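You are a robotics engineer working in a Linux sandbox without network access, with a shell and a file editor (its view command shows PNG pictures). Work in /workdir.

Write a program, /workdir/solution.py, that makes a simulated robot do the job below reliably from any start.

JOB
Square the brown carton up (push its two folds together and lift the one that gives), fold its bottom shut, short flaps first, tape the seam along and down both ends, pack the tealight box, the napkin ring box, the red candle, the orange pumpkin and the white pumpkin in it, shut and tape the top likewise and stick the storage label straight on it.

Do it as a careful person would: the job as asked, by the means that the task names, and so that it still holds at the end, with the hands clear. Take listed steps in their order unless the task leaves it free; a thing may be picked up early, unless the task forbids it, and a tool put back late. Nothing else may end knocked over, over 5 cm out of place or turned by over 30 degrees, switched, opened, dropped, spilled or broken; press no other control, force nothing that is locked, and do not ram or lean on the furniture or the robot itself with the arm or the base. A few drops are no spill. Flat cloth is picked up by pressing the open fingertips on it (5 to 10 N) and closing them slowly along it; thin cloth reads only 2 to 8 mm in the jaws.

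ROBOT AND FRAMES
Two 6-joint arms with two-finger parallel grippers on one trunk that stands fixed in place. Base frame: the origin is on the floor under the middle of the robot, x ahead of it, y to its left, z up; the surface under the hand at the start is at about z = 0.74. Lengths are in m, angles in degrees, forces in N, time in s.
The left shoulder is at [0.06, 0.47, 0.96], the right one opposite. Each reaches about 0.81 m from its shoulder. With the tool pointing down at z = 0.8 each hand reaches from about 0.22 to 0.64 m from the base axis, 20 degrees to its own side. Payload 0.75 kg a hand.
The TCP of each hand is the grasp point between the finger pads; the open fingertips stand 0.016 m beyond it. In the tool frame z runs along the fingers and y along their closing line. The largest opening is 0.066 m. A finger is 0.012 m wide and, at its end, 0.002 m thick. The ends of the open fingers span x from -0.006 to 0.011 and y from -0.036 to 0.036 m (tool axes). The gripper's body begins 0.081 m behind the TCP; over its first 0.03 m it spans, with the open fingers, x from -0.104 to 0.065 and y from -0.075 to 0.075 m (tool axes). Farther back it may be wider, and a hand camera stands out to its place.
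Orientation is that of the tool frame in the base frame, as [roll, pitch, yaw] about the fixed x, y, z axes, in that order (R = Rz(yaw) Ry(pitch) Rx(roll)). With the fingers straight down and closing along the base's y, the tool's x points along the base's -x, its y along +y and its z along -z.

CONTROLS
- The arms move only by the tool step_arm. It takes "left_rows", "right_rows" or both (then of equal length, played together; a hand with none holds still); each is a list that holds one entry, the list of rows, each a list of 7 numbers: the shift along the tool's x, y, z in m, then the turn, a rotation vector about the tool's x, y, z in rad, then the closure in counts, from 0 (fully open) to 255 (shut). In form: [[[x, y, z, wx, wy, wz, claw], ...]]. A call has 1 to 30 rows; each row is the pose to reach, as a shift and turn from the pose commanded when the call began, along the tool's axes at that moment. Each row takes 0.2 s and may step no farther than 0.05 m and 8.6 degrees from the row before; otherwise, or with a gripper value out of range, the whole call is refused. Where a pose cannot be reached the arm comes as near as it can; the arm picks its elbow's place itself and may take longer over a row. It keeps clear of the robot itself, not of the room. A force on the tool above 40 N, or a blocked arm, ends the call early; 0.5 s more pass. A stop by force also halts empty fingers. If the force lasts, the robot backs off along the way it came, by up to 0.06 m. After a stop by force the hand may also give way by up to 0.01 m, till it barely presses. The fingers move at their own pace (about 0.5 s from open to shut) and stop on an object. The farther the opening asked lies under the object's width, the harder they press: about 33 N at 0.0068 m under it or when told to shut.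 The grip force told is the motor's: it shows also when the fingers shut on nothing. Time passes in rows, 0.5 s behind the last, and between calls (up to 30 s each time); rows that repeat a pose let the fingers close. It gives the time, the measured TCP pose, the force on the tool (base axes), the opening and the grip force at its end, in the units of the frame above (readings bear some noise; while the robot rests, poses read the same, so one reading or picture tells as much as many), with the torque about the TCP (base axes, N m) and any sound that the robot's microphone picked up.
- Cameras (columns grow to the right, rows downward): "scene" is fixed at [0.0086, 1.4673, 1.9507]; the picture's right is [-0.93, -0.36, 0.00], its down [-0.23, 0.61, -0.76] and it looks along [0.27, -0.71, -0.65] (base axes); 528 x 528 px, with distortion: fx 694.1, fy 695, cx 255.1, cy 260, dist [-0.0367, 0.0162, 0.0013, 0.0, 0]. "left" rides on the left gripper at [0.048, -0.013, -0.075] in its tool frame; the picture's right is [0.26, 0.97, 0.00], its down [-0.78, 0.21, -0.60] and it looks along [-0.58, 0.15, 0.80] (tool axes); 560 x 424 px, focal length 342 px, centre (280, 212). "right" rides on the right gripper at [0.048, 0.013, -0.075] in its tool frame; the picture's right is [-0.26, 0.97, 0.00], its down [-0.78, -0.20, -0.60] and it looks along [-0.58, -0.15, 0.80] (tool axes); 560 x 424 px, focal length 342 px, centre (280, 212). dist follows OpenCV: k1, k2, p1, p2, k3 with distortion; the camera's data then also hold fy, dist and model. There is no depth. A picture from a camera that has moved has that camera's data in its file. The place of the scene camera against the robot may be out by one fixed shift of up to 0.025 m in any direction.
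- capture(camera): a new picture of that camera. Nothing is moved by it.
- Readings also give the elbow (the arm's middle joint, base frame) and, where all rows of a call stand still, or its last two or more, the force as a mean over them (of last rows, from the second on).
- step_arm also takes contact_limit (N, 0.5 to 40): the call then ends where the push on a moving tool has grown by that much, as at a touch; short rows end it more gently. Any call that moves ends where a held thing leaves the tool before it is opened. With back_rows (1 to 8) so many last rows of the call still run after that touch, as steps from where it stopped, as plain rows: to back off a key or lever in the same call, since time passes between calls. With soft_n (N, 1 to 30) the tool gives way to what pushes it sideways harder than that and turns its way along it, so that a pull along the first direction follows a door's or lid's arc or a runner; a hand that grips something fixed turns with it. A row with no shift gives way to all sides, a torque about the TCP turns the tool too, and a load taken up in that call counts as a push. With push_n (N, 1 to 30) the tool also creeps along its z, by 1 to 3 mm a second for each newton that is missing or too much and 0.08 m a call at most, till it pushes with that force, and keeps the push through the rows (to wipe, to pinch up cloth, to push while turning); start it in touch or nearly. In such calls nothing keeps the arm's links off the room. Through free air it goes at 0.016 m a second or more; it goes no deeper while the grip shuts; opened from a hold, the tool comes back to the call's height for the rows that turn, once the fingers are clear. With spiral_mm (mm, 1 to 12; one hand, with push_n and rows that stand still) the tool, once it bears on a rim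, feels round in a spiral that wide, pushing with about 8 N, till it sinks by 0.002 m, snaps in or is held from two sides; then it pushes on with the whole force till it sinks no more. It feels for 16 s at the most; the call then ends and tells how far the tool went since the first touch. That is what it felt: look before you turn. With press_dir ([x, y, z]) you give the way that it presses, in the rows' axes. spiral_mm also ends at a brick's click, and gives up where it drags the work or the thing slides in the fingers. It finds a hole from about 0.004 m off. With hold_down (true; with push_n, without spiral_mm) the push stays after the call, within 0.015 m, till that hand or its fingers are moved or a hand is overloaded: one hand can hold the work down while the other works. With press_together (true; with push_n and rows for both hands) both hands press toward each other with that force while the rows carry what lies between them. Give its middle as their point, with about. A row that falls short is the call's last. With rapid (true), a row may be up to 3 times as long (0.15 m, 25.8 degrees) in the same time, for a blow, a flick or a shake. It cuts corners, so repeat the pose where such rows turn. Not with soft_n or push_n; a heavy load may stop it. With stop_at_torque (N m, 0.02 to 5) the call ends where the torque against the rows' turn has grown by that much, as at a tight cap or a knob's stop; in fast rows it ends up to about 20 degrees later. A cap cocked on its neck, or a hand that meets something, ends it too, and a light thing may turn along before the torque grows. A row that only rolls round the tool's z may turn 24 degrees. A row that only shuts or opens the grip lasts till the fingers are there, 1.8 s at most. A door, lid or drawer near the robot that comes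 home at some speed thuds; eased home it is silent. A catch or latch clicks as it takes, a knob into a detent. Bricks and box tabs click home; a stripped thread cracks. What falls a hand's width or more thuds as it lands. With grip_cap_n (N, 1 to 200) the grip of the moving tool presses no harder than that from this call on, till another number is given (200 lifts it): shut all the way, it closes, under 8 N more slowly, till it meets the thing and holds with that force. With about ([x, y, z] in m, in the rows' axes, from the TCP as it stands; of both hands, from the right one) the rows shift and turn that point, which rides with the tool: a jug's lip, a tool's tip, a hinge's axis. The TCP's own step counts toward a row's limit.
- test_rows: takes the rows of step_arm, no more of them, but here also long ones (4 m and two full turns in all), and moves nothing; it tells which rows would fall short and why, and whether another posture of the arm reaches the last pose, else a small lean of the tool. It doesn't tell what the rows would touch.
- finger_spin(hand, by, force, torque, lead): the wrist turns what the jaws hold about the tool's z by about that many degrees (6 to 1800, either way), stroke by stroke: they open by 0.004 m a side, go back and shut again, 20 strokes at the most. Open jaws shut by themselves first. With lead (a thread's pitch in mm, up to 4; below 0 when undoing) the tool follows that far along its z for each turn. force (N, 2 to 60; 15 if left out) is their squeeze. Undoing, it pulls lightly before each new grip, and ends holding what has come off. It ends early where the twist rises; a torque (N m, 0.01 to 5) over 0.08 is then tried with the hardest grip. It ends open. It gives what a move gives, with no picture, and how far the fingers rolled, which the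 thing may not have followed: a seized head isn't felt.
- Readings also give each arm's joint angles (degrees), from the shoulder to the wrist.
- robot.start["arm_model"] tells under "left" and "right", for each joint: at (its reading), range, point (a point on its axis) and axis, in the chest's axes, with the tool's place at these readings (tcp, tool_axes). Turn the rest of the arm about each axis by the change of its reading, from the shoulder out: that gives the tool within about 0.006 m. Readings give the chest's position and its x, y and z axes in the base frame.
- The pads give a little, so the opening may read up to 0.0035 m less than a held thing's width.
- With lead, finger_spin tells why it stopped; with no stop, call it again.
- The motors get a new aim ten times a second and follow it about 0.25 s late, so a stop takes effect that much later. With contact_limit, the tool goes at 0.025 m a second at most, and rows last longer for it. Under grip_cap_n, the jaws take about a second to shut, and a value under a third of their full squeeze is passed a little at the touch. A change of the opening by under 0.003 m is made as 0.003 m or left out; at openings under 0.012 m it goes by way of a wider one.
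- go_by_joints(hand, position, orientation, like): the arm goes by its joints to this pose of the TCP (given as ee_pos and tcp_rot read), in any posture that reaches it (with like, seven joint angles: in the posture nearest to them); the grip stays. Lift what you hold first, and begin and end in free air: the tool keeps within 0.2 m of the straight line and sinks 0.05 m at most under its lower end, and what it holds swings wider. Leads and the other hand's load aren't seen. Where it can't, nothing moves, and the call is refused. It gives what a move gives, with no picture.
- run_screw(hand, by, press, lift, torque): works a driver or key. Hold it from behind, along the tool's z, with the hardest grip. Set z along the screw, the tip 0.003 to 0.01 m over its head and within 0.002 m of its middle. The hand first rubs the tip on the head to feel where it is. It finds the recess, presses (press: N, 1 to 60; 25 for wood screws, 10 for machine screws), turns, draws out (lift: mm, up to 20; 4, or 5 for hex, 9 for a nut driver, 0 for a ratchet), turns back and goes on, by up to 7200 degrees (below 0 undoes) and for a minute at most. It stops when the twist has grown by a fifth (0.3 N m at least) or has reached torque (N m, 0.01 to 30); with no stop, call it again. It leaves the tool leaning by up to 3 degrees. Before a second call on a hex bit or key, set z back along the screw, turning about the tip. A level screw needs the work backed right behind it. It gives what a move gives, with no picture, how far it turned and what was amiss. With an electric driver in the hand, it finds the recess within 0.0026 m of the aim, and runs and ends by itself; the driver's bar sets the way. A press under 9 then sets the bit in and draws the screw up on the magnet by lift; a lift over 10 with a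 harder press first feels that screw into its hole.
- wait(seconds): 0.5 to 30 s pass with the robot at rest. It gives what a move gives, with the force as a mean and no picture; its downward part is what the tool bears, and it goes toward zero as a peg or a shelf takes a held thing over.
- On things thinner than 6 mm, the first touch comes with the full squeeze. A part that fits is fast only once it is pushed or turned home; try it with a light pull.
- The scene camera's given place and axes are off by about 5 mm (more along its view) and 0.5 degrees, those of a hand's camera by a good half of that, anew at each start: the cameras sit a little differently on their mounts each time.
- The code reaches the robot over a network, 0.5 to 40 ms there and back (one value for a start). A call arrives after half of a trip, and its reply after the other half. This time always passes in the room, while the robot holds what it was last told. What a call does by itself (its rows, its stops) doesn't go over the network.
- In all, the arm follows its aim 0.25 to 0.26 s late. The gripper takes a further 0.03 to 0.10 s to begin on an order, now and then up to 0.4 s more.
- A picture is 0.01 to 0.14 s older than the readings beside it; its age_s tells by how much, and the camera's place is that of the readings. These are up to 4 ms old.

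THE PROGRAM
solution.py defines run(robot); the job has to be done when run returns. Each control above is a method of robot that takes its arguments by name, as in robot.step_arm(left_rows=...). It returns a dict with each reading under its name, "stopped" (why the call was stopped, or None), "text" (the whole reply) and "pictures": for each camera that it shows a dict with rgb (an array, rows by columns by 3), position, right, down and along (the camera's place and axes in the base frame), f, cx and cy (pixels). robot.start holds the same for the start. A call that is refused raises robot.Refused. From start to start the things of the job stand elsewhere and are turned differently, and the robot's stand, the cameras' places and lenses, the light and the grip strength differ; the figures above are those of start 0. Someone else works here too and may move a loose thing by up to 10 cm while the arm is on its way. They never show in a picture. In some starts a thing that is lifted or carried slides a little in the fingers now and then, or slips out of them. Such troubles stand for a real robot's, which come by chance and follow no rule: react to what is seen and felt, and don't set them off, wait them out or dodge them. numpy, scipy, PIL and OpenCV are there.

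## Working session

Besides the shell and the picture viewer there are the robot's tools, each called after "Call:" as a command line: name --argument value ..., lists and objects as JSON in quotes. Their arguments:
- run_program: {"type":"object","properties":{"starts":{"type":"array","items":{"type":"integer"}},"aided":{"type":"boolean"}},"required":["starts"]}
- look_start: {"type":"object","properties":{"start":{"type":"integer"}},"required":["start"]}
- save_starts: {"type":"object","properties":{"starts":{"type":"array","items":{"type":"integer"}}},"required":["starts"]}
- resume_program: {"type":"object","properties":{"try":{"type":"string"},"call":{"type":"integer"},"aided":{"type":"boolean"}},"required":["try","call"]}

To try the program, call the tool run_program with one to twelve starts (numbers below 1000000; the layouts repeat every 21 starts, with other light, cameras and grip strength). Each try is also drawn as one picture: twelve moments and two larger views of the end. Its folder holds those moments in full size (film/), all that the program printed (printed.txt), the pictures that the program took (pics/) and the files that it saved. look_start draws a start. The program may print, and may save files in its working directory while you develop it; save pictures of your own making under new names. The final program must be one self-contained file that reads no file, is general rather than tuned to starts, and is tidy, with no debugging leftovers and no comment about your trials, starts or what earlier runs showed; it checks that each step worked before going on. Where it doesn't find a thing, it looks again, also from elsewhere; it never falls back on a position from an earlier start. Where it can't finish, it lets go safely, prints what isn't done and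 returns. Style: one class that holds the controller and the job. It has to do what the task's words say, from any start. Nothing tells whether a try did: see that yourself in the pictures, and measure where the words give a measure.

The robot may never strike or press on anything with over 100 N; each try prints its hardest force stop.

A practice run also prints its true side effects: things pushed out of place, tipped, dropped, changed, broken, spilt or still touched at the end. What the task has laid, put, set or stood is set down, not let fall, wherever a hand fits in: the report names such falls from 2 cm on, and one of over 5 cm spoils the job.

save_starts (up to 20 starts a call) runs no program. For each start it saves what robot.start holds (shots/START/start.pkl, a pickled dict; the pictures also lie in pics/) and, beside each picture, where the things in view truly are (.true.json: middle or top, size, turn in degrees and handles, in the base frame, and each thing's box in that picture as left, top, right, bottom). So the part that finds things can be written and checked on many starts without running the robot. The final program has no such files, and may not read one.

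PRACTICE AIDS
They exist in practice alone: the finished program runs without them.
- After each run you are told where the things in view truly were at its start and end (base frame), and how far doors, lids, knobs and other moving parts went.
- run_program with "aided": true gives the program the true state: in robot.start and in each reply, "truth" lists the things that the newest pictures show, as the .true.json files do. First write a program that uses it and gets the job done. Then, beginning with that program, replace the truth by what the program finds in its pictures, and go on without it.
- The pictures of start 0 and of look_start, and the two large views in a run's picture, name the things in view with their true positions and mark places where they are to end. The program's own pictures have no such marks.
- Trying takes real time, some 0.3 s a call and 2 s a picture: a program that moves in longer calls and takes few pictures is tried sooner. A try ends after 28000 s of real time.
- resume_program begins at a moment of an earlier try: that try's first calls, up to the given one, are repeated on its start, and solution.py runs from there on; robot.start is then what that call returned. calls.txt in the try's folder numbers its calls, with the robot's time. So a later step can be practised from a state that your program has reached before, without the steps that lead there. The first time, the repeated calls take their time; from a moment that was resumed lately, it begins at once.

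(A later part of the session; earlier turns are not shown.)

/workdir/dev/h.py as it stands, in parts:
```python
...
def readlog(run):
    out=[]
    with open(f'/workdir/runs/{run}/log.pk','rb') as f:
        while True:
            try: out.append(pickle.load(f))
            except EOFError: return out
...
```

```bash
cd /workdir && cat src/20_calib.py src/30_see.py
```

```text
    # ---------------------------------------------------------------- cameras and calibration

    def look(self, hand):
        """A picture from a hand's camera, with the camera's true pose."""
        shot = self.robot.capture(camera=hand)["pictures"][hand]
        arm = self.arms[hand]
        told = pose(shot["position"], aim(shot["along"], shot["down"])) @ inverse(camera_mount(hand))
        q = nearest_posture(hand, told, arm.read)[0]
        view = SimpleNamespace(hand=hand, q=q if np.abs(q - arm.read).max() < 0.03 else arm.read,
                               rgb=np.asarray(shot["rgb"], np.uint8), f=shot["f"], tints=None,
                               centre=np.array([shot["cx"], shot["cy"]]) - 0.5)
        view.frame = self.tool_at(hand, view.q) @ arm.mount
        view.clear = self.past_arms(view, self.tool_at(hand, view.q), arm.width, self.arm_solids(OTHER[hand])[:9])
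        return view

    @staticmethod
    def past_arms(view, tool, width, solids):
        """The part of a hand's picture that its own fingers and some solids leave free."""
        fingers = finger_points(width)
        bodies = [apply(tool, fingers[side * fingers[:, 1] >= 0]) for side in (-1, 1)]
        bodies += [apply(frame, block_points(-half, half, 0.05)) for frame, half in solids]
        covered = np.zeros(view.rgb.shape[:2], np.uint8)
        for pixels, depth in [project(view, points) for points in bodies]:
            if (depth > 0.012).any():
                cv2.fillConvexPoly(covered, cv2.convexHull(pixels[depth > 0.012].astype(np.int32)), 1)
        return cv2.dilate(covered, np.ones((19, 19))) == 0

    def spots(self, view):
        """Rays to the distinct spots of a view and their looks, both as pictured and as if seen from above."""
        sift = cv2.SIFT_create(700, contrastThreshold=0.01, enable_precise_upscale=True)
        above, places = self.top_view([view], pose([0.55, 0.0, TABLE + 0.03]), (0.4, 0.65), 0.001)
        rays, looks = [], []
        for picture, clear in ((np.log(view.rgb + 6.0), view.clear), (above, above[..., 0] > 1)):
            grey = np.clip(130 + 70 * (picture.mean(-1) - picture[clear].mean()), 0, 255).astype(np.uint8)
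            keys, marks = sift.detectAndCompute(grey, cv2.erode(clear.astype(np.uint8), np.ones((13, 13))))
            if keys:
                pixels = np.array([key.pt for key in keys])
                if picture is above:
                    pixels = project(view, places[0, 0] + 0.001 * pixels @ [X, Y])[0]
                rays.append(sight(view, pixels))
                looks.append(np.sqrt(marks / marks.sum(1, keepdims=True)))
        return np.vstack(rays), np.vstack(looks)

    @staticmethod
    def tie_points(views, spots, slack):
        """Pairs of rays to the same spot from two views: (first view, second view, first ray, second ray)."""
        ties = []
        for i, j in itertools.combinations(range(len(views)), 2):
            base = views[j].frame[:3, 3] - views[i].frame[:3, 3]
            a, b = spots[i][0] @ views[i].frame[:3, :3].T, spots[j][0] @ views[j].frame[:3, :3].T
            cosine = a @ b.T
            depth = ((a @ base)[:, None] - cosine * (b @ base)) / (1.000001 - cosine ** 2)
            height = views[i].frame[2, 3] + depth * a[:, 2:] - TABLE
            possible = (np.abs(np.cross(unit(base), a) @ b.T) < slack) & (np.abs(height - 0.11) < 0.13 + slack)
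            unlike = np.where(possible, np.sqrt(np.maximum(2 - 2 * spots[i][1] @ spots[j][1].T, 0)), 1)
            best = unlike.argmin(1)
            rival = np.where(b[best] @ b.T < 0.9999, unlike, 1).min(1)
            sure = (unlike.min(1) < np.minimum(0.75 * rival, 0.33)) & (unlike.argmin(0)[best] == np.arange(len(best)))
            ties += [(i, j, spots[i][0][k], spots[j][0][best[k]]) for k in np.flatnonzero(sure)]
        return [np.array(column) for column in zip(*ties)]

    def set_calibration(self, values):
        for hand, v in zip(HANDS, values.reshape(2, -1)):
            arm = self.arms[hand]
            arm.offsets = v[:6]
            arm.mount = pose(v[6:9]) @ camera_mount(hand) @ small_motion(np.zeros(3), v[9:12])
            arm.base = pose(SHOULDER[hand]) @ small_motion(v[12:15], [v[15], v[16], 0]) @ pose(-SHOULDER[hand])

    def calibrate(self, views):
        """Fit joint offsets and camera mounts so that all views agree on the spots that they share."""
        spots = [self.spots(view) for view in views]
        spread = np.tile(np.r_[np.radians([0.7, 0.4, 0.4, 3, 3, 3]), [0.002] * 3, np.radians([0.25] * 3),
                               [0.003] * 3, np.radians([0.2] * 2)], 2)

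        def frames_at(x):
            self.set_calibration(x * spread)
            for view in views:
                view.frame = self.tool_at(view.hand, view.q) @ self.arms[view.hand].mount
            return np.array([view.frame for view in views])

        def misses(x):
            frames = frames_at(x)
            a = np.einsum("nij,nj->ni", frames[first, :3, :3], ray_a)
            b = np.einsum("nij,nj->ni", frames[second, :3, :3], ray_b)
            base = unit(frames[second, :3, 3] - frames[first, :3, 3])
            scale = np.sqrt(2 - (a * base).sum(1) ** 2 - (b * base).sum(1) ** 2)
            return (np.cross(a, b) * base).sum(1) / scale * views[0].f

        x = np.zeros(len(spread))
        for slack, widths in ((0.17, np.geomspace(30, 1, 14)), (0.015, np.geomspace(2, 0.6, 6))):
            frames_at(x)
            first, second, ray_a, ray_b = self.tie_points(views, spots, slack)
            for width in widths:
                x, self.cov = robust_step(misses, x, width)
        miss = misses(x)
        self.say("calibration", len(miss), (np.abs(miss) < 1).sum(), np.median(np.abs(miss))); self.cal = x, spread
        return (np.abs(miss) < 1).mean() > 0.5

    def survey(self):
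        """Look over the table with both hands, in postures that bring out the errors of all joints."""
        views = []
        for hand in HANDS:
            self.jump(hand, np.radians(SURVEY[0]))
        for postures in zip(SURVEY, SURVEY[:1] + SURVEY[:0:-1]):
            self.swing(**{hand: [np.radians(q)] for hand, q in zip(HANDS, postures)})
            self.pause(0.5)
            views += [self.look(hand) for hand in HANDS]
        if not self.calibrate(views):
            raise Unfinished("the arms could not be calibrated")
        return views


    # ---------------------------------------------------------------- finding things

    @staticmethod
    def top_view(views, frame, half, step, layer=None):
        """What the views show on a frame's xy plane, averaged: rows along y, columns along x.

        It is their log colour, or else a layer, such as how much each pixel is of a kind of colour.
        """
        xs, ys = np.meshgrid(np.arange(-half[0], half[0] + step / 2, step), np.arange(-half[1], half[1] + step / 2, step))
        points = apply(frame, np.stack([xs, ys, np.zeros_like(xs)], -1))
        total, weights = 0, 1e-9
        for view in views:
            pixels, depth = project(view, points)
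            pixels = np.clip(pixels, -9, 2000).astype(np.float32)
            inside = np.minimum(cv2.distanceTransform(np.pad(view.clear, 1).astype(np.uint8), cv2.DIST_L2, 3), 30)
            rays = points - view.frame[:3, 3]
            sharpness = np.abs(rays @ frame[:3, 2]) / np.linalg.norm(rays, axis=-1) ** 2
            weight = (cv2.remap(inside[1:-1, 1:-1], pixels, None, cv2.INTER_LINEAR) * (depth > 0) * sharpness ** 4)[..., None]
            values = (layer(view) if layer else np.log(view.rgb + 6.0)).astype(np.float32)
            total = total + weight * np.atleast_3d(cv2.remap(values, pixels, None, cv2.INTER_LINEAR, borderMode=cv2.BORDER_REPLICATE))
            weights = weights + weight
        return (total / weights).astype(np.float32), points

    def balance_colours(self, views):
        """Note how each camera renders the table, against which all colours are judged."""
        for hand, arm in self.arms.items():
            above = self.top_view([view for view in views if view.hand == hand], pose([0.5, 0, TABLE]), (0.2, 0.5), 0.004)[0]
            arm.wood = np.median(above[above[..., 0] > 1], axis=0)

    def tint(self, view, *colours):
        """How surely each pixel has one of these colours."""
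        if view.tints is None:
            red, green, blue = np.moveaxis(np.log(cv2.GaussianBlur(view.rgb + 6.0, (0, 0), 0.7)) - self.arms[view.hand].wood, -1, 0)
            fits = {}
            for name, samples in COLOURS.items():
                distance = [(red - green - r) ** 2 + (blue - green - b) ** 2 + (green - np.clip(green, dark, light)) ** 2
                            for r, b, dark, light in samples]
                fits[name] = np.exp(-np.min(distance, axis=0) / 0.015) + 1e-30
            total = sum(fits.values())
            view.tints = {name: (fit / total).astype(np.float32) for name, fit in fits.items()}
        return sum(view.tints[colour] for colour in colours)

    def spot(self, name, views, near=None, within=0.13):
        """Roughly where a thing lies: where the view from above best matches its coloured parts."""
        parts = SHAPES[name]
        level = TABLE + REST_HEIGHT[name]
        frame, half = (pose([0.52, 0, level]), (0.4, 0.68)) if near is None else (pose([*near[:2, 3], level]), (within + 0.2,) * 2)
        step, size = 0.003, int(max(np.abs(points).max() for _, points in parts) / 0.003) + 16
        layers = {}
        for colours in {colours for colours, _ in parts}:
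            layers[colours], places = self.top_view(views, frame, half, step, lambda view: self.tint(view, *colours))
        allowed = places[..., 0] > self.table_edge - 0.03
        for other, place in self.things.items():
            if other != name:
                middle = apply(place, SHAPES[other][-1][1].mean(0))
                allowed &= np.linalg.norm((places - middle)[..., :2], axis=-1) > (0.03 if other in ITEMS else 0.08)
        if name in ITEMS:
            allowed &= np.linalg.norm(places - SHOULDER["left"], axis=-1) < 0.86
        if near is not None:
            allowed &= np.linalg.norm(places - frame[:3, 3], axis=-1) < within
        best = (-np.inf, None)
        for yaw in [0] if name in ROUND else range(-90, 90, 5):
            score = 0
            for colours, layer in layers.items():
                shape = np.zeros((2 * size + 1,) * 2, np.float32)
                for points in [points for wanted, points in parts if wanted == colours]:
                    outline = (points @ turn(Z, -yaw))[:, :2] / step + size
                    cv2.fillConvexPoly(shape, cv2.convexHull(np.round(outline).astype(np.int32)), 1)
                rim = cv2.dilate(shape, np.ones((17, 17))) - cv2.dilate(shape, np.ones((3, 3)))
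                score = score + cv2.filter2D(layer, -1, shape / shape.sum() - (1 + (colours == ("white",))) * rim / rim.sum())
            score = np.where(allowed, score, -1)
            if score.max() > best[0]:
                best = (score.max(), pose(places[np.unravel_index(score.argmax(), score.shape)], turn(Z, yaw)))
        return best[1], best[0]

    def edge_profiles(self, view, pixels, normals, colours):
        """How clearly an edge crosses each of the short lines that run through pixels along their normals."""
        lines = (pixels[:, None] + np.arange(-SEARCH, SEARCH + 1)[:, None] * normals[:, None]).astype(np.float32)

        def read(layer, aside=0):
            shift = (aside * normals[:, None, ::-1] * [1, -1]).astype(np.float32)
            return cv2.remap(layer.astype(np.float32), lines + shift, None, cv2.INTER_LINEAR)

        picture = np.log(cv2.GaussianBlur(view.rgb + 15.0, (0, 0), 0.8))
        slopes = np.array([np.gradient(read(picture, aside), axis=1) for aside in (-4, -2, 0, 2, 4)])
        slope = np.linalg.norm(slopes.mean(0), axis=-1)
        strength = np.tanh(np.maximum(slope - np.linalg.norm(slopes.std(0), axis=-1) - 0.006, 0) / 0.04)
        strength *= slope >= ndimage.maximum_filter1d(slope, 3)
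        if colours:
            tint = read(self.tint(view, *colours))
            strength *= 0.3 + 0.7 * np.clip(np.roll(tint, 3, axis=1) - np.roll(tint, -3, axis=1), 0, 1)
        return strength, read(cv2.erode(np.pad(view.clear[1:-1, 1:-1], 1).astype(np.uint8), np.ones((9, 9)))) > 0.99

    def fit_edges(self, views, vertices, outlines, spread):
        """Values, expected within their spread of zero, that lay a model's edges on the edges in the views.

        vertices(values) gives the model's points, outlines(view, values) its edges in a view.
        Also tells what share of the edges was found.
        """
        free = np.diag(spread)[np.array(spread) > 0]
        x = np.zeros(len(free))
        for scale in (1.0, 0.5, 0.2):
            moved = np.array([vertices((x + step) @ free) for step in np.vstack([0 * x, 0.01 * np.eye(len(x))])])
            found = []
            for view in views:
                for lines, shares, colours in outlines(view, x @ free):
                    start, way = moved[:, lines[:, 0]], moved[:, lines[:, 1]] - moved[:, lines[:, 0]]
                    pixels, depth = project(view, start + shares * way)
                    ahead = project(view, start[0] + (shares + 0.01) * way[0])[0]
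                    normals = unit((ahead - pixels[0])[:, ::-1] * [1, -1] + 1e-9)
                    inside = (depth[0] > 0.05) & (np.abs(pixels[0] - view.centre) < view.centre).all(1)
                    if inside.any():
                        found.append((((pixels[1:] - pixels[0]) * normals).sum(-1).T[inside] / 0.01,
                                      *self.edge_profiles(view, pixels[0, inside], normals[inside], colours)))
            if not found:
                return x @ free, 0.0
            slopes, strength, clear = map(np.vstack, zip(*found))
            rows, mean, scatter = np.arange(len(slopes)), 0 * x, np.eye(len(x)) * scale ** 2
            for blur in np.geomspace(1 + 5 * scale, 1.2, 9):
                reach = np.arange(-int(2.5 * blur), int(2.5 * blur) + 1)
                nearby = np.max([np.roll(strength, k, axis=1) * np.exp(-0.5 * (k / blur) ** 2) for k in reach], axis=0)
                nearby = np.where(clear, nearby, 0.3)
                nearby[:, [0, -1]] = 0
                trials = self.dice.multivariate_normal(mean, scatter, 700)
                at = np.clip(np.round(trials @ slopes.T).astype(int) + SEARCH, 0, 2 * SEARCH)
                best = np.argsort(((x + trials) ** 2).sum(1) * 0.002 - nearby[rows, at].mean(1))[:30]
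                mean, scatter = trials[best].mean(0), 1.3 * np.cov(trials[best].T) + 0.05 * scatter
            x = x + mean
        seen = clear[rows, at[best[0]]]
        return x @ free, nearby[rows, at[best[0]]][seen].sum() / (seen.sum() + 5)

    def fit_thing(self, name, views, frame, spread=(0.006, 0.006, 0.0015, 0, 0, 0.08)):
        """Shift and turn a thing's frame till its outline fits the views; also tell how well it does."""
        def placed(values):
            return frame @ small_motion(values[:3], values[3:] * (name not in ROUND))

        def vertices(values):
            return apply(placed(values), np.vstack([points for _, points in SHAPES[name]]))

        def outlines(view, values):
            first, points = 0, vertices(values)
            for colours, part in SHAPES[name]:
                pixels = project(view, points[first:first + len(part)])[0].astype(np.float32)
                ring = first + cv2.convexHull(pixels, returnPoints=False)[:, 0]
                first += len(part)
                yield *along_lines(points, np.column_stack([ring, np.roll(ring, -1)]), 0.004), colours

        values, quality = self.fit_edges(views, vertices, outlines, spread)
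        return placed(values), quality

    def fit_carton(self, views, carton, shift=0.012, yaw=4, skew=3, flaps=5):
        """Adjust a state of the carton to the views, by about these amounts; also tell how well it fits."""
        def changed(values):
            frame = pose(carton.frame[:3, 3] + values[:3], turn(Z, values[3]) @ carton.frame[:3, :3])
            return carton_at(frame, carton.skew + values[4], carton.upper + values[5:], carton.lower)

        def vertices(values):
            return np.vstack([apply(frame, corners(-half, half)) for frame, half in carton_solids(changed(values))])

        def outlines(view, values):
            points = vertices(values)
            lines, shares = along_lines(points, np.vstack([BLOCK_EDGES + k for k in range(0, len(points), 8)]), 0.012)
            spots = points[lines[:, 0]] * (1 - shares) + points[lines[:, 1]] * shares
            shown = ~hidden(view.frame[:3, 3], spots, carton_solids(changed(values)))
            yield lines[shown], shares[shown], None

        values, quality = self.fit_edges(views, vertices, outlines, [shift, shift, 0.002, yaw, skew, *np.ones(4) * flaps])
        return changed(values), quality

    def find_table_edge(self, views):
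        """The x at which the table begins."""
        wood, places = self.top_view(views, pose([0.28, 0, TABLE]), (0.14, 0.55), 0.003, lambda view: self.tint(view, "wood"))
        share = wood[..., 0].mean(0)
        return places[0, np.cumsum(share - 0.55).argmin(), 0]

    def spot_flat_carton(self, views):
        """Roughly the frame of the flat carton's lower long wall, by its outline and the slots between its flaps."""
        picture, places = self.top_view(views, pose([0.45, 0.0, TABLE + 0.012]), (0.38, 0.56), 0.002)
        picture = cv2.GaussianBlur(picture, (0, 0), 0.8)
        slopes = np.stack([cv2.Sobel(picture, -1, 1, 0), cv2.Sobel(picture, -1, 0, 1)], -1)
        xs, ys = np.meshgrid(*[np.arange(-0.29, 0.291, 0.002)] * 2)
        best = (-np.inf, None)
        for yaw in range(-40, 41):
            axes = turn(Z, yaw)[:2, :2]
            x, y = np.moveaxis(np.stack([xs, ys], -1) @ axes, -1, 0)
            x, y = np.abs(x), y - 0.085
            ends = (np.abs(x - 0.14) < 0.004) & (np.abs(y + 0.085) < 0.205)
            folds = (x < 0.14) & ((np.abs(np.abs(y + 0.085) - 0.205) < 0.004) | (np.abs(y + 0.05) < 0.006) & (x > 0.055))
            score = sum(cv2.filter2D(np.tanh(np.linalg.norm(slopes @ axis, axis=-1) / 0.4), -1, lines.astype(float))
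                        for axis, lines in zip(axes.T, (ends, folds)))
            if score.max() > best[0]:
                place = places[np.unravel_index(score.argmax(), score.shape)]
                best = (score.max(), pose([*place[:2], TABLE], turn(Z, yaw)) @ pose([0, 0.085, 0]))
        return best[1]
```

```bash
cd /workdir && for f in h.py go.py ed.py sim.py sim_stubs.py layouts.py build.py; do echo "### $f"; cat dev/$f; done
```

```text
### h.py
import sys, os, pickle, time
sys.path.insert(0,'/workdir/dev')
from job import *
np.set_printoptions(precision=4,suppress=True,linewidth=200)
DRY=[]
class Proxy:
    def __init__(s,r): s.r=r; s.n=0; s.start=r.start; s.Refused=r.Refused; s.T={}; s.fresh=set(); s.up(r.start)
    def up(s,x):
        s.fresh=set()
        for t in x.get('truth',[]) or []:
            n=t['name'].replace('brown carton ',''); s.T[n]=t; s.fresh.add(n)
    def __getattr__(s,k):
        f=getattr(s.r,k)
        def g(**a):
            x=f(**a); s.n+=1; s.up(x)
            extra=[l for l in x['text'].split('\n') if not l.startswith(('time:','left_','right_','chest','taken','stops so far','stopped in')) and 'joints allow' not in l]
            if x.get('stopped') or extra: print(f'[{s.n}] !! {k}',x.get('stopped'),extra)
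            return x
        return g
class Dev(CartonPacker):
    def __init__(self,robot,state=None):
        if state is None: super().__init__(Proxy(robot))
        else:
            d=pickle.load(open(state if state[0]=='/' else '/workdir/runs/'+state+'.pkl','rb')); n=d.pop('_n'); T=d.pop('_T')
            self.__dict__.update(d); self.robot=Proxy(robot); self.robot.n=n; self.robot.T={**T,**self.robot.T}; self.heard=''
            fresh=CartonPacker(robot) if 'left_joint angles' in robot.start else None
            for h in HANDS:
                for k,v in fresh.arms[h].__dict__.items(): self.arms[h].__dict__.setdefault(k,v)
            for k,v in fresh.__dict__.items(): self.__dict__.setdefault(k,v)
            if 'time' in robot.start: print('resumed',n,self.reply['time'],robot.start['time'])
        os.makedirs('v',exist_ok=True)
    def say(self,*a): print(f'[{self.robot.n} {self.reply["time"]:.0f}s]',*[round(float(x),4) if isinstance(x,(float,np.floating)) else x for x in a],flush=True)
    def note(self,reply):
        super().note(reply)
        with open('log.pk','ab') as f: pickle.dump({h:(self.robot.n,reply['time'],a.sent,a.read,a.goal,a.push,np.array(reply[h+'_force']),np.array(reply[h+'_moment']),a.width) for h,a in self.arms.items()},f)
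        return reply
    def mark(self,name):
        self.note(self.robot.wait(seconds=0.5))
        d={k:v for k,v in self.__dict__.items() if k!='robot'}; d['_n']=self.robot.n; d['_T']=self.robot.T
        pickle.dump(d,open(name+'.pkl','wb')); self.say('MARK',name)
    def look(self,hand,tag=''):
        v=super().look(hand); v.truth={k:self.robot.T[k] for k in self.robot.fresh}; v.tools={h:self.tool(h) for h in HANDS}; v.n=self.robot.n
        pickle.dump(v,open(f'v/{self.robot.n:04d}_{hand}{tag}.pkl','wb')); cv2.imwrite(f'v/{self.robot.n:04d}_{hand}{tag}.jpg',v.rgb[...,::-1])
        return v
    def report_carton(self,c,q,views):
        T=self.robot.T; e=''
        if 'left wall' in T and 'right wall' in T:
            B=true_box(self,0); e='err %s y%.1f'%(((c.frame-B)[:3,3]*1e3).round(),(np.degrees(np.arctan2(-c.frame[0,1],c.frame[1,1])-np.arctan2(B[1,0],B[0,0]))+90)%180-90)
        self.say('carton q%.2f'%q,e,'skew %.1f'%c.skew,c.upper.round()); self.st('',''); pickle.dump((self.carton,c,[v.n for v in views]),open(f'v/{self.robot.n:04d}.fit','wb'))
        for v in views: cv2.imwrite(f'v/{v.n:04d}_fit.jpg',draw(v,carton_solids(c)))
    def snap(self,tag=''):
        p=self.robot.capture(camera='scene')['pictures']['scene']; cv2.imwrite(f'v/{self.robot.n:04d}_scene{tag}.jpg',p['rgb'][...,::-1])
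    def st(self,tag='',hands='lr'):
        T=self.robot.T; F=self.robot.fresh
        a=' '.join(''.join(w[0] for w in n.split())+f'={T[n]["now"]:.1f}' for n in sorted(F) if 'now' in T[n] and abs(T[n]['now'])>0.6 and n!='back wall' and not(n=='left wall' and 'right wall' in F))
        c=T['brown carton'] if 'brown carton' in F else None
        self.say(tag,a,'C(%d %d %d y%d t%d)'%(*np.round(np.array(c['centre'])*1e3),c['yaw'],c['tilt']) if c else '',*['|%s e%d,%d,%d F%.1f,%.1f,%.0f w%.1f'%(h[0],*np.round((self.tool(h)-self.goal(h))[:3,3]*1e3),*self.felt(h),self.arms[h].width*1e3) for h in HANDS if h[0] in hands])

def readlog(run):
    out=[]
    with open(f'/workdir/runs/{run}/log.pk','rb') as f:
        while True:
            try: out.append(pickle.load(f))
            except EOFError: return out
def true_box(J,off=(-0.001,0.005,0)):
    T=J.robot.T; l,r=np.array(T['left wall']['centre']),np.array(T['right wall']['centre']); d=l-r
    return pose((l+r)/2+off,turn(Z,np.degrees(np.arctan2(-d[0],d[1]))))

def draw(v,solids):
    im=np.ascontiguousarray(v.rgb[...,::-1]); im[~v.clear]//=2
    P=np.vstack([apply(f,corners(-h,h)) for f,h in solids]); l,t=along_lines(P,np.vstack([BLOCK_EDGES+k for k in range(0,len(P),8)]),.006)
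    S=P[l[:,0]]*(1-t)+P[l[:,1]]*t
    for c,r in project(v,S[~hidden(v.frame[:3,3],S,solids)])[0].round().astype(int):
        if 0<=c<560 and 0<=r<424: im[r,c]=(255,255,0)
    return im
### go.py
"""go.py STATE step step ...  -> writes solution.py"""
import sys,build; build.write()
st=sys.argv[1]; steps=sys.argv[2:]
open('/workdir/solution.py','w').write(f'''import sys; sys.path.insert(0,'/workdir/dev')
from h import *
def run(robot):
    J=Dev(robot{'' if st=='-' else ','+repr(st)})
    for s in {steps!r}:
        exec(s if '.' in s else 'J.'+s+('' if '(' in s else '()'))
        if '.' not in s: J.mark(s.split('(')[0]+('2' if os.path.exists(s.split('(')[0]+'.pkl') else ''))
''')
### ed.py
def sub(f,a,b):
    f='/workdir/'+(f if '/' in f else 'src/'+[n for n in __import__('os').listdir('/workdir/src') if n.startswith(f)][0])
    s=open(f).read(); assert s.count(a)==1,(f,a,s.count(a)); open(f,'w').write(s.replace(a,b))
def between(f,a,b,new):
    """replace from the start of a up to (not including) b; b None = end"""
    f='/workdir/'+(f if '/' in f else 'src/'+[n for n in __import__('os').listdir('/workdir/src') if n.startswith(f)][0])
    s=open(f).read(); assert s.count(a)==1,(f,a,s.count(a)); i=s.index(a); j=s.index(b,i+1) if b else len(s); open(f,'w').write(s[:i]+new+s[j:])
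### sim.py
"""kinematic run of job steps with ideal perception: sim.py [-v] layouts... ; STEPS env = comma list"""
import sys,os,io,contextlib,traceback; sys.path.insert(0,'/workdir/dev')
from views import *
class Fake:
    class Refused(Exception): pass
    def __init__(s): s.start=pickle.load(open('/workdir/shots/5/start.pkl','rb')); s.t=0; s.n=0
    def rep(s):
        s.n+=1; d=dict(time=s.t,stopped=None,text='heard: rip snap')
        for k,a in s.J.arms.items():
            T=arm_chain(k,a.goal)[2]
            d.update({k+'_ee_pos':T[:3,3],k+'_tcp_rot':Rotation.from_matrix(T[:3,:3]).as_euler('xyz',degrees=True),k+'_joint angles':np.degrees(np.insert(a.goal,2,0)),k+'_width':max(0.066*(1-a.claw/255),getattr(s.J,'fake_width',0) if a.claw==255 else 0),k+'_force':np.zeros(3)})
        return d
    def step_arm(s,**k):
        for n,r in k.items():
            if n.endswith('_rows') and n!='back_rows':
                r=np.array(r[0]); P=[np.eye(4)]+[small_motion(x[:3],x[3:6]) for x in r]; m=len(r)
                g=np.array([gap(a,b) for a,b in zip(P,P[1:])]).max(0)
                assert g[0]<.15 and g[1]<25.8,g
        s.t+=0.2*m+.5; return s.rep()
    def wait(s,seconds): s.t+=seconds; return s.rep()
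    def go_by_joints(s,**k): return s.rep()
class Sim(CartonPacker):
    def __init__(s,L):
        R=Fake(); R.J=s; super().__init__(R); s.worst={}
        for h in HANDS: s.jump(h,np.radians(SURVEY[0]))
        s.table_edge=L['edge']; s.carton=lying_carton(L['flat'],2); s.things={k:L[k] for k in SHAPES}
        s.fixtures.append(block(s.things[LABEL], [-0.034, -0.061, -0.075], [0.086, 0.061, 0])); s.gun_home=L[GUN]
    def say(s,*a):
        print(*[round(float(x),3) if isinstance(x,(float,np.floating)) else x for x in a])
        if a[0]=='plan' and a[4]<4: s.worst[a[2]]=min(a[4],s.worst.get(a[2],99))
        if a[0]=='work place': s.worst['wp']='%.2f,%.2f,%d'%a[1:4]
    def st(s,*a): pass
    def see_carton(s,hands=HANDS,**k):
        for h,b in zip(hands,(-35,25)): s.aim_camera(h,s.carton.frame[:3,3]+.02*Z,b,50,.37)
        return []
    def look(s,h): return None
    def play(s,tracks,*a,**k):
        super().play(tracks,*a,**k)
        m=s.margin('left',s.arms['left'].goal,s.arm_solids('right'),s.arms['left'].width)
        if m<.004: print('ARMS',round(m*1e3)); s.worst['arms_'+s.step]=min(round(m*1e3),s.worst.get('arms_'+s.step,99))
exec(open('/workdir/dev/sim_stubs.py').read())
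def layout(n):
    f=f'/workdir/dev/cal/layout{n}.pkl'
    if not os.path.exists(f):
        J,V,T=cal([r for r in RUNS if r.endswith(f'start{n}')][0]); L={k:true_frame(T,k) for k in list(SHAPES)+['flat']}; L[GUN]=L[GUN]@pose(-.006*X); L['edge']=J.find_table_edge(V); pickle.dump(L,open(f,'wb'))
    return pickle.load(open(f,'rb'))
def one(n):
    out=io.StringIO(); t=time.time(); J=Sim(layout(n)); res='ok'
    with contextlib.redirect_stdout(out):
        try:
            for J.step in os.environ.get('STEPS',ALL).split(';'): print('##',J.step); eval('J.'+J.step+('' if '(' in J.step else '()'))
        except Unfinished as e: res=f'FAIL {J.step}: {e}'; traceback.print_exc(-3,file=out)
    return (out.getvalue() if '-v' in sys.argv else '')+f'{n} {res} t={J.robot.t:.0f} calls={J.robot.n} cpu={time.time()-t:.0f} {J.worst}'
if __name__=='__main__':
    from multiprocessing import Pool
    for r in Pool(2).imap(one,[int(a) for a in sys.argv[1:] if a[0]!='-'] or [int(r.split('start')[1]) for r in RUNS]): print(r)
### sim_stubs.py
ALL='square_up;stand_up;fold_short_flaps;fold_long_flaps;shut;turn_over;fold_short_flaps;fold_long_flaps'
def shut(s): s.carton.upper[:]=90
Sim.shut=shut
def feel(s,way,most,*hands): s.move(**{h:s.shifted(h,way*most*.4) for h in hands})
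Sim.feel=feel
### layouts.py
import json,glob,numpy as np,cv2,os,pickle
def truth(n):
    T={}
    for f in glob.glob(f'/workdir/shots/{n}/pics/*.true.json'):
        d=json.load(open(f))
        for t in d['things']: T[t['name']]=t
    f=f'/workdir/dev/truth/{n%21}.pkl'
    if os.path.exists(f): T.update(pickle.load(open(f,'rb')))
    return T
if __name__=='__main__':
    S=260; tiles=[]
    for n in range(20):
        T=truth(n); im=np.full((200,330,3),255,np.uint8)
        P=lambda p:(int(165-p[1]*S),int(200-(p[0]-0.13)*S))
        def rect(c,s,yaw,col):
            a=np.radians(yaw); u=np.array([np.cos(a),np.sin(a)]); v=np.array([-u[1],u[0]])
            cv2.polylines(im,[np.array([P(np.array(c[:2])+i*s[0]/2*u+j*s[1]/2*v) for i,j in((1,1),(1,-1),(-1,-1),(-1,1))])],True,col,1,cv2.LINE_AA)
        rect([.4,-.03],[.178,.248],30,(200,200,200))
        for s in (-1,1): cv2.circle(im,P([.06,.47*s]),int(.6*S),(220,220,255)); cv2.circle(im,P([.06,.47*s]),int(.75*S),(235,235,255))
        for k,t in T.items():
            if k=='brown carton':
                a=np.radians(t['yaw']); rect(np.array(t['centre'][:2])+.085*np.array([np.cos(a),np.sin(a)]),[.41,.282],t['yaw'],(0,90,160))
            elif not k.startswith('brown'):
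                rect(t['centre'],t['size'],t.get('yaw',0),(0,0,255) if 'gun' in k else (0,140,0) if 'label' in k else (200,0,0))
        cv2.putText(im,str(n),(2,14),0,.5,(0,0,0)); im[:,-1]=0; im[-1]=0; tiles.append(im)
        print(n,[k for k in ('tealight box','napkin ring box','red candle','orange pumpkin','white pumpkin','storage label','red tape gun','brown carton') if k not in T],[k for k in T if not k.startswith('brown') and k not in ('tealight box','napkin ring box','red candle','orange pumpkin','white pumpkin','storage label','red tape gun')])
    cv2.imwrite('/tmp/a.png',np.vstack([np.hstack(tiles[i:i+4]) for i in range(0,20,4)]))
### build.py
import glob
def source():
    return ''.join(open(f).read() for f in sorted(glob.glob('/workdir/src/*.py')))
def write():
    open('/workdir/dev/job.py','w').write(source())
if __name__=='__main__': write()
```

```bash
cd /workdir && python3 dev/go.py 047_start13/stand_up fold_short_flaps fold_long_flaps && cat solution.py
```

```text
import sys; sys.path.insert(0,'/workdir/dev')
from h import *
def run(robot):
    J=Dev(robot,'047_start13/stand_up')
    for s in ['fold_short_flaps', 'fold_long_flaps']:
        exec(s if '.' in s else 'J.'+s+('' if '(' in s else '()'))
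        if '.' not in s: J.mark(s.split('(')[0]+('2' if os.path.exists(s.split('(')[0]+'.pkl') else ''))
```

Call:
resume_program --try "047_start13" --call 96 --aided true

```text
start 13: the program crashed; ended at 196 s after 21 calls; force stops 0; side effects: none; picture: runs/049_start13/film.png
truly, at the start (base frame, m): brown carton middle [0.391, 0.14, 0.742], turned -94.0 degrees; tealight box middle [0.391, 0.502, 0.758], turned -53.0 degrees; brown carton inside top [0.342, 0.143, 0.828], turned -94.0 degrees; napkin ring box middle [0.628, 0.128, 0.76], turned 115.0 degrees; red candle middle [0.603, 0.229, 0.761], turned -4.0 degrees; orange pumpkin middle [0.509, 0.358, 0.762], turned 2.0 degrees; white pumpkin middle [0.293, 0.501, 0.762], turned -118.0 degrees; storage label middle [0.649, -0.373, 0.815], turned -125.0 degrees; brown carton back wall middle [0.379, -0.03, 0.752], turned to 178.0 degrees (shut 90.0, open 0.0); brown carton back bottom flap middle [0.281, -0.023, 0.752], turned to 0.0 degrees (shut 90.0, open 0.0); brown carton back top flap middle [0.478, -0.037, 0.752], turned to 0.0 degrees (shut 90.0, open 0.0); brown carton front bottom flap middle [0.293, 0.147, 0.742], turned to 0.0 degrees (shut 90.0, open 0.0); brown carton left wall middle [0.394, 0.175, 0.749], turned to 2.0 degrees (shut 90.0, open 0.0); brown carton left bottom flap middle [0.299, 0.181, 0.749], turned to 0.0 degrees (shut 90.0, open 0.0); brown carton front top flap middle [0.49, 0.133, 0.742], turned to 0.0 degrees (shut 90.0, open 0.0); brown carton left top flap middle [0.488, 0.168, 0.749], turned to 0.0 degrees (shut 90.0, open 0.0)
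truly, at the end (base frame, m): brown carton middle [0.307, -0.069, 0.881], turned -59.0 degrees; tealight box middle [0.391, 0.502, 0.758], turned -53.0 degrees; brown carton inside top [0.381, -0.024, 0.931], turned -59.0 degrees; napkin ring box middle [0.628, 0.128, 0.76], turned 115.0 degrees; red candle middle [0.603, 0.229, 0.761], turned -4.0 degrees; orange pumpkin middle [0.509, 0.358, 0.762], turned 2.0 degrees; white pumpkin middle [0.293, 0.501, 0.762], turned -118.0 degrees; storage label middle [0.649, -0.373, 0.815], turned -125.0 degrees; brown carton right bottom flap middle [0.427, -0.097, 0.953], turned to 63.0 degrees (shut 90.0, open 0.0); brown carton front bottom flap middle [0.306, -0.07, 0.98], turned to -1.4 degrees (shut 90.0, open 0.0); brown carton back bottom flap middle [0.459, 0.016, 0.98], turned to -1.5 degrees (shut 90.0, open 0.0); brown carton right wall middle [0.446, -0.131, 0.881], turned to 87.8 degrees (shut 90.0, open 0.0); brown carton left bottom flap middle [0.339, 0.041, 0.946], turned to 73.4 degrees (shut 90.0, open 0.0); brown carton left wall middle [0.319, 0.077, 0.881], turned to 87.8 degrees (shut 90.0, open 0.0); brown carton back wall middle [0.458, 0.016, 0.881], turned to 92.2 degrees (shut 90.0, open 0.0); brown carton right top flap middle [0.446, -0.131, 0.787], turned to 0.0 degrees (shut 90.0, open 0.0)
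truly, parts that move: brown carton back wall turns from 90 (shut) to 0 (open) degrees: 178 at the start, 92.1 to 178 on the way, 92.2 at the end; brown carton back bottom flap turns from 90 (shut) to 0 (open) degrees: 0 at the start, -6.7 to 0.1 on the way, -1.5 at the end; brown carton back top flap turns from 90 (shut) to 0 (open) degrees: 0 at the start, 0 to 0.6 on the way, 0.6 at the end; brown carton front bottom flap turns from 90 (shut) to 0 (open) degrees: 0 at the start, -6.2 to 0 on the way, -1.4 at the end; brown carton left wall turns from 90 (shut) to 0 (open) degrees: 2 at the start, 2 to 87.9 on the way, 87.8 at the end; brown carton left bottom flap turns from 90 (shut) to 0 (open) degrees: 0 at the start, 0 to 123.6 on the way, 73.4 at the end; brown carton front top flap turns from 90 (shut) to 0 (open) degrees: 0 at the start, 0 to 0 on the way, 0 at the end; brown carton left top flap turns from 90 (shut) to 0 (open) degrees: 0 at the start, 0 to 0 on the way, 0 at the end
short by 0.007 m and 5.0 degrees)"]
[111 181s] short 67 bbf=-3.6 fbf=-2.3 lbf=37.8 rbf=45.2 rw=83.5 C(305 -67 881 y-58 t90) |l e-12,20,14 F-248.3,333.7,360 w65.9 |r e10,-13,16 F5.3,-8.0,114 w66.1
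[112 182s] short 89 bbf=-6.7 fbf=-6.2 lbf=59.6 rbf=61.0 rw=84.1 C(305 -68 881 y-58 t90) |l e-6,11,23 F-618.9,856.3,-210 w66.1 |r e6,-7,25 F3.2,-7.1,127 w66.1
[113 183s] short 111 bbf=-1.8 fbf=-2.3 lbf=81.8 rbf=80.3 rw=87.5 C(306 -69 881 y-59 t90) |l e1,5,24 F-31.5,50.0,-257 w66.1 |r e-1,1,26 F1.3,-4.6,139 w66.1
[114 184s] short 133 bbf=-1.5 fbf=-1.5 lbf=123.6 rbf=106.8 rw=87.9 C(307 -69 881 y-59 t90) |l e1,2,12 F95.5,-121.1,-464 w66.1 |r e4,-2,22 F1.2,-4.2,151 w66.1
[117] !! step_arm stopped in row 7 (left hand): the arm was blocked; the commanded pose is now the measured one ['left hand out of reach, approached as far as the arm can: row 6 (row 6: joint 4 at its end (1 is at the shoulder); short by 0.015 m and 10.0 degrees)']
Traceback (most recent call last):
  File "solution.py", line 6, in run
    exec(s if '.' in s else 'J.'+s+('' if '(' in s else '()'))
    ~~~~^^^^^^^^^^^^^^^^^^^^^^^^^^^^^^^^^^^^^^^^^^^^^^^^^^^^^^
  File "<string>", line 1, in <module>
  File "/workdir/dev/job.py", line 1264, in fold_short_flaps
    self.see_carton(flaps=(3, 10, 3, 10))
    ~~~~~~~~~~~~~~~^^^^^^^^^^^^^^^^^^^^^^
  File "/workdir/dev/job.py", line 1033, in see_carton
    views = [self.view_of(hand, middle + 0.02 * Z, bearing, 50, 0.37) for hand, bearing in zip(hands, bearings)]
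             ~~~~~~~~~~~~^^^^^^^^^^^^^^^^^^^^^^^^^^^^^^^^^^^^^^^^^^^^
  File "/workdir/dev/job.py", line 717, in view_of
    self.aim_camera(hand, target, *where)
    ~~~~~~~~~~~~~~~^^^^^^^^^^^^^^^^^^^^^^
  File "/workdir/dev/job.py", line 713, in aim_camera
    return self.travel(hand, q)
           ~~~~~~~~~~~^^^^^^^^^
  File "/workdir/dev/job.py", line 643, in travel
    self.swing(**{hand: self.route(hand, q)})
    ~~~~~~~~~~^^^^^^^^^^^^^^^^^^^^^^^^^^^^^^^
  File "/workdir/dev/job.py", line 539, in swing
    self.play(tracks)
    ~~~~~~~~~^^^^^^^^
  File "/workdir/dev/job.py", line 502, in play
    raise Unfinished(f"a move was stopped: {reply['stopped']}")
job.Unfinished: a move was stopped: stopped in row 7 (left hand): the arm was blocked; the commanded pose is now the measured one
```

```bash
cd /workdir && cut -c1-330 runs/049_start13/printed.txt | head -30; python3 -c "
import sys; sys.path.insert(0,'dev')
from h import *
for d in readlog('049_start13'):
    l=d['left']; print(l[0],np.degrees(l[3]).round(),np.degrees(l[4]).round())
"
```

```text
resumed 96 153.3 153.3
[102 165s] carton q0.57 err [-1.  3.  1.] y-0.2 skew -7.4 [-0.  1. -1.  0.]
[102 165s]  rw=82.0 C(300 -58 881 y-59 t90)
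[102 165s] plan left fold ('left', 82) 50
[103 171s] plan right fold ('right', 82) 50
[108 178s] short 0 lbf=0.8 rw=82.0 C(300 -59 881 y-59 t90) |l e0,0,0 F-0.2,0.2,0 w66.1 |r e0,1,1 F-0.2,-0.2,-1 w66.1
[109 179s] short 22 lbf=19.6 rbf=16.5 rw=84.1 C(304 -65 881 y-59 t90) |l e-1,-2,0 F4.0,-4.8,-0 w65.9 |r e5,-5,1 F2.0,-2.9,4 w66.1
[110] !! step_arm None ["left hand out of reach, approached as far as the arm can: row 3 (row 3: the arm can't take that pose from this posture; short by 0.01 m and 10.0 degrees)"]
[110 180s] short 44 bbf=-2.7 fbf=-2.3 lbf=37.3 rbf=39.9 rw=83.5 C(305 -67 881 y-58 t90) |l e-4,6,0 F-136.4,185.1,172 w66.1 |r e5,-4,3 F0.8,-4.6,6 w66.1
[111] !! step_arm None ["left hand out of reach, approached as far as the arm can: row 1 (row 1: the arm can't take that pose from this posture; short by 0.007 m and 5.0 degrees)"]
[111 181s] short 67 bbf=-3.6 fbf=-2.3 lbf=37.8 rbf=45.2 rw=83.5 C(305 -67 881 y-58 t90) |l e-12,20,14 F-248.3,333.7,360 w65.9 |r e10,-13,16 F5.3,-8.0,114 w66.1
[112 182s] short 89 bbf=-6.7 fbf=-6.2 lbf=59.6 rbf=61.0 rw=84.1 C(305 -68 881 y-58 t90) |l e-6,11,23 F-618.9,856.3,-210 w66.1 |r e6,-7,25 F3.2,-7.1,127 w66.1
[113 183s] short 111 bbf=-1.8 fbf=-2.3 lbf=81.8 rbf=80.3 rw=87.5 C(306 -69 881 y-59 t90) |l e1,5,24 F-31.5,50.0,-257 w66.1 |r e-1,1,26 F1.3,-4.6,139 w66.1
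[114 184s] short 133 bbf=-1.5 fbf=-1.5 lbf=123.6 rbf=106.8 rw=87.9 C(307 -69 881 y-59 t90) |l e1,2,12 F95.5,-121.1,-464 w66.1 |r e4,-2,22 F1.2,-4.2,151 w66.1
[117] !! step_arm stopped in row 7 (left hand): the arm was blocked; the commanded pose is now the measured one ['left hand out of reach, approached as far as the arm can: row 6 (row 6: joint 4 at its end (1 is at the shoulder); short by 0.015 m and 10.0 degrees)']
Traceback (most recent call last):
  File "solution.py", line 6, in run
    exec(s if '.' in s else 'J.'+s+('' if '(' in s else '()'))
    ~~~~^^^^^^^^^^^^^^^^^^^^^^^^^^^^^^^^^^^^^^^^^^^^^^^^^^^^^^
  File "<string>", line 1, in <module>
  File "/workdir/dev/job.py", line 1264, in fold_short_flaps
    self.see_carton(flaps=(3, 10, 3, 10))
    ~~~~~~~~~~~~~~~^^^^^^^^^^^^^^^^^^^^^^
  File "/workdir/dev/job.py", line 1033, in see_carton
    views = [self.view_of(hand, middle + 0.02 * Z, bearing, 50, 0.37) for hand, bearing in zip(hands, bearings)]
             ~~~~~~~~~~~~^^^^^^^^^^^^^^^^^^^^^^^^^^^^^^^^^^^^^^^^^^^^
97 [ 27. -12. 116. -98. -36. -73.] [ 27. -12. 117. -97. -36. -74.]
98 [ 27. -12. 116. -98. -36. -73.] [ 27. -12. 117. -97. -36. -74.]
100 [ 27. -12. 116. -98. -36. -73.] [ 27. -12. 117. -97. -36. -74.]
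101 [ 27. -12. 116. -98. -36. -73.] [ 27. -12. 117. -97. -36. -74.]
103 [ 44.  -3. 145. -19. -47.  17.] [ 44.  -3. 145. -19. -47.  17.]
104 [ 44.  -3. 145. -19. -47.  17.] [ 44.  -3. 145. -19. -47.  17.]
105 [ 45.  -0. 143. -18. -46.  16.] [ 45.  -0. 143. -18. -46.  16.]
106 [ 45.  -0. 143. -18. -46.  16.] [ 45.  -0. 143. -18. -46.  16.]
107 [ 45.  -0. 143. -18. -46.  16.] [ 45.  -0. 143. -18. -46.  16.]
108 [ 46.   1. 140. -17. -45.  16.] [ 46.   1. 140. -17. -45.  16.]
109 [ 48.   1. 132. -24. -28.  24.] [ 48.   1. 132. -24. -28.  24.]
110 [ 52.   1. 123. -46.  -5.  49.] [ 53.   3. 114.  18.  14. -16.]
111 [ 52.   1. 123. -55.  -5.  57.] [ 52.  11.  99.  15.  37. -13.]
112 [  53.    4.  119. -100.   -4.  104.] [ 52.  14.  97.  13.  39. -12.]
113 [  53.    7.  116. -141.   -6.  146.] [ 52.  16.  96.  12.  42. -11.]
114 [  53.    9.  116. -156.   -9.  159.] [ 53.  17.  96.  10.  45. -10.]
115 [  53.    9.  116. -155.   -9.  159.] [ 53.  17.  96.  10.  45. -10.]
116 [ 52. -10. 128. -75.  -4.  75.] [ 51.   5.  99.  15.  40. -14.]
117 [  47.  -21.  127. -167.  -17.  124.] [ 45.   0.  83.  -5.  70. -94.]
```

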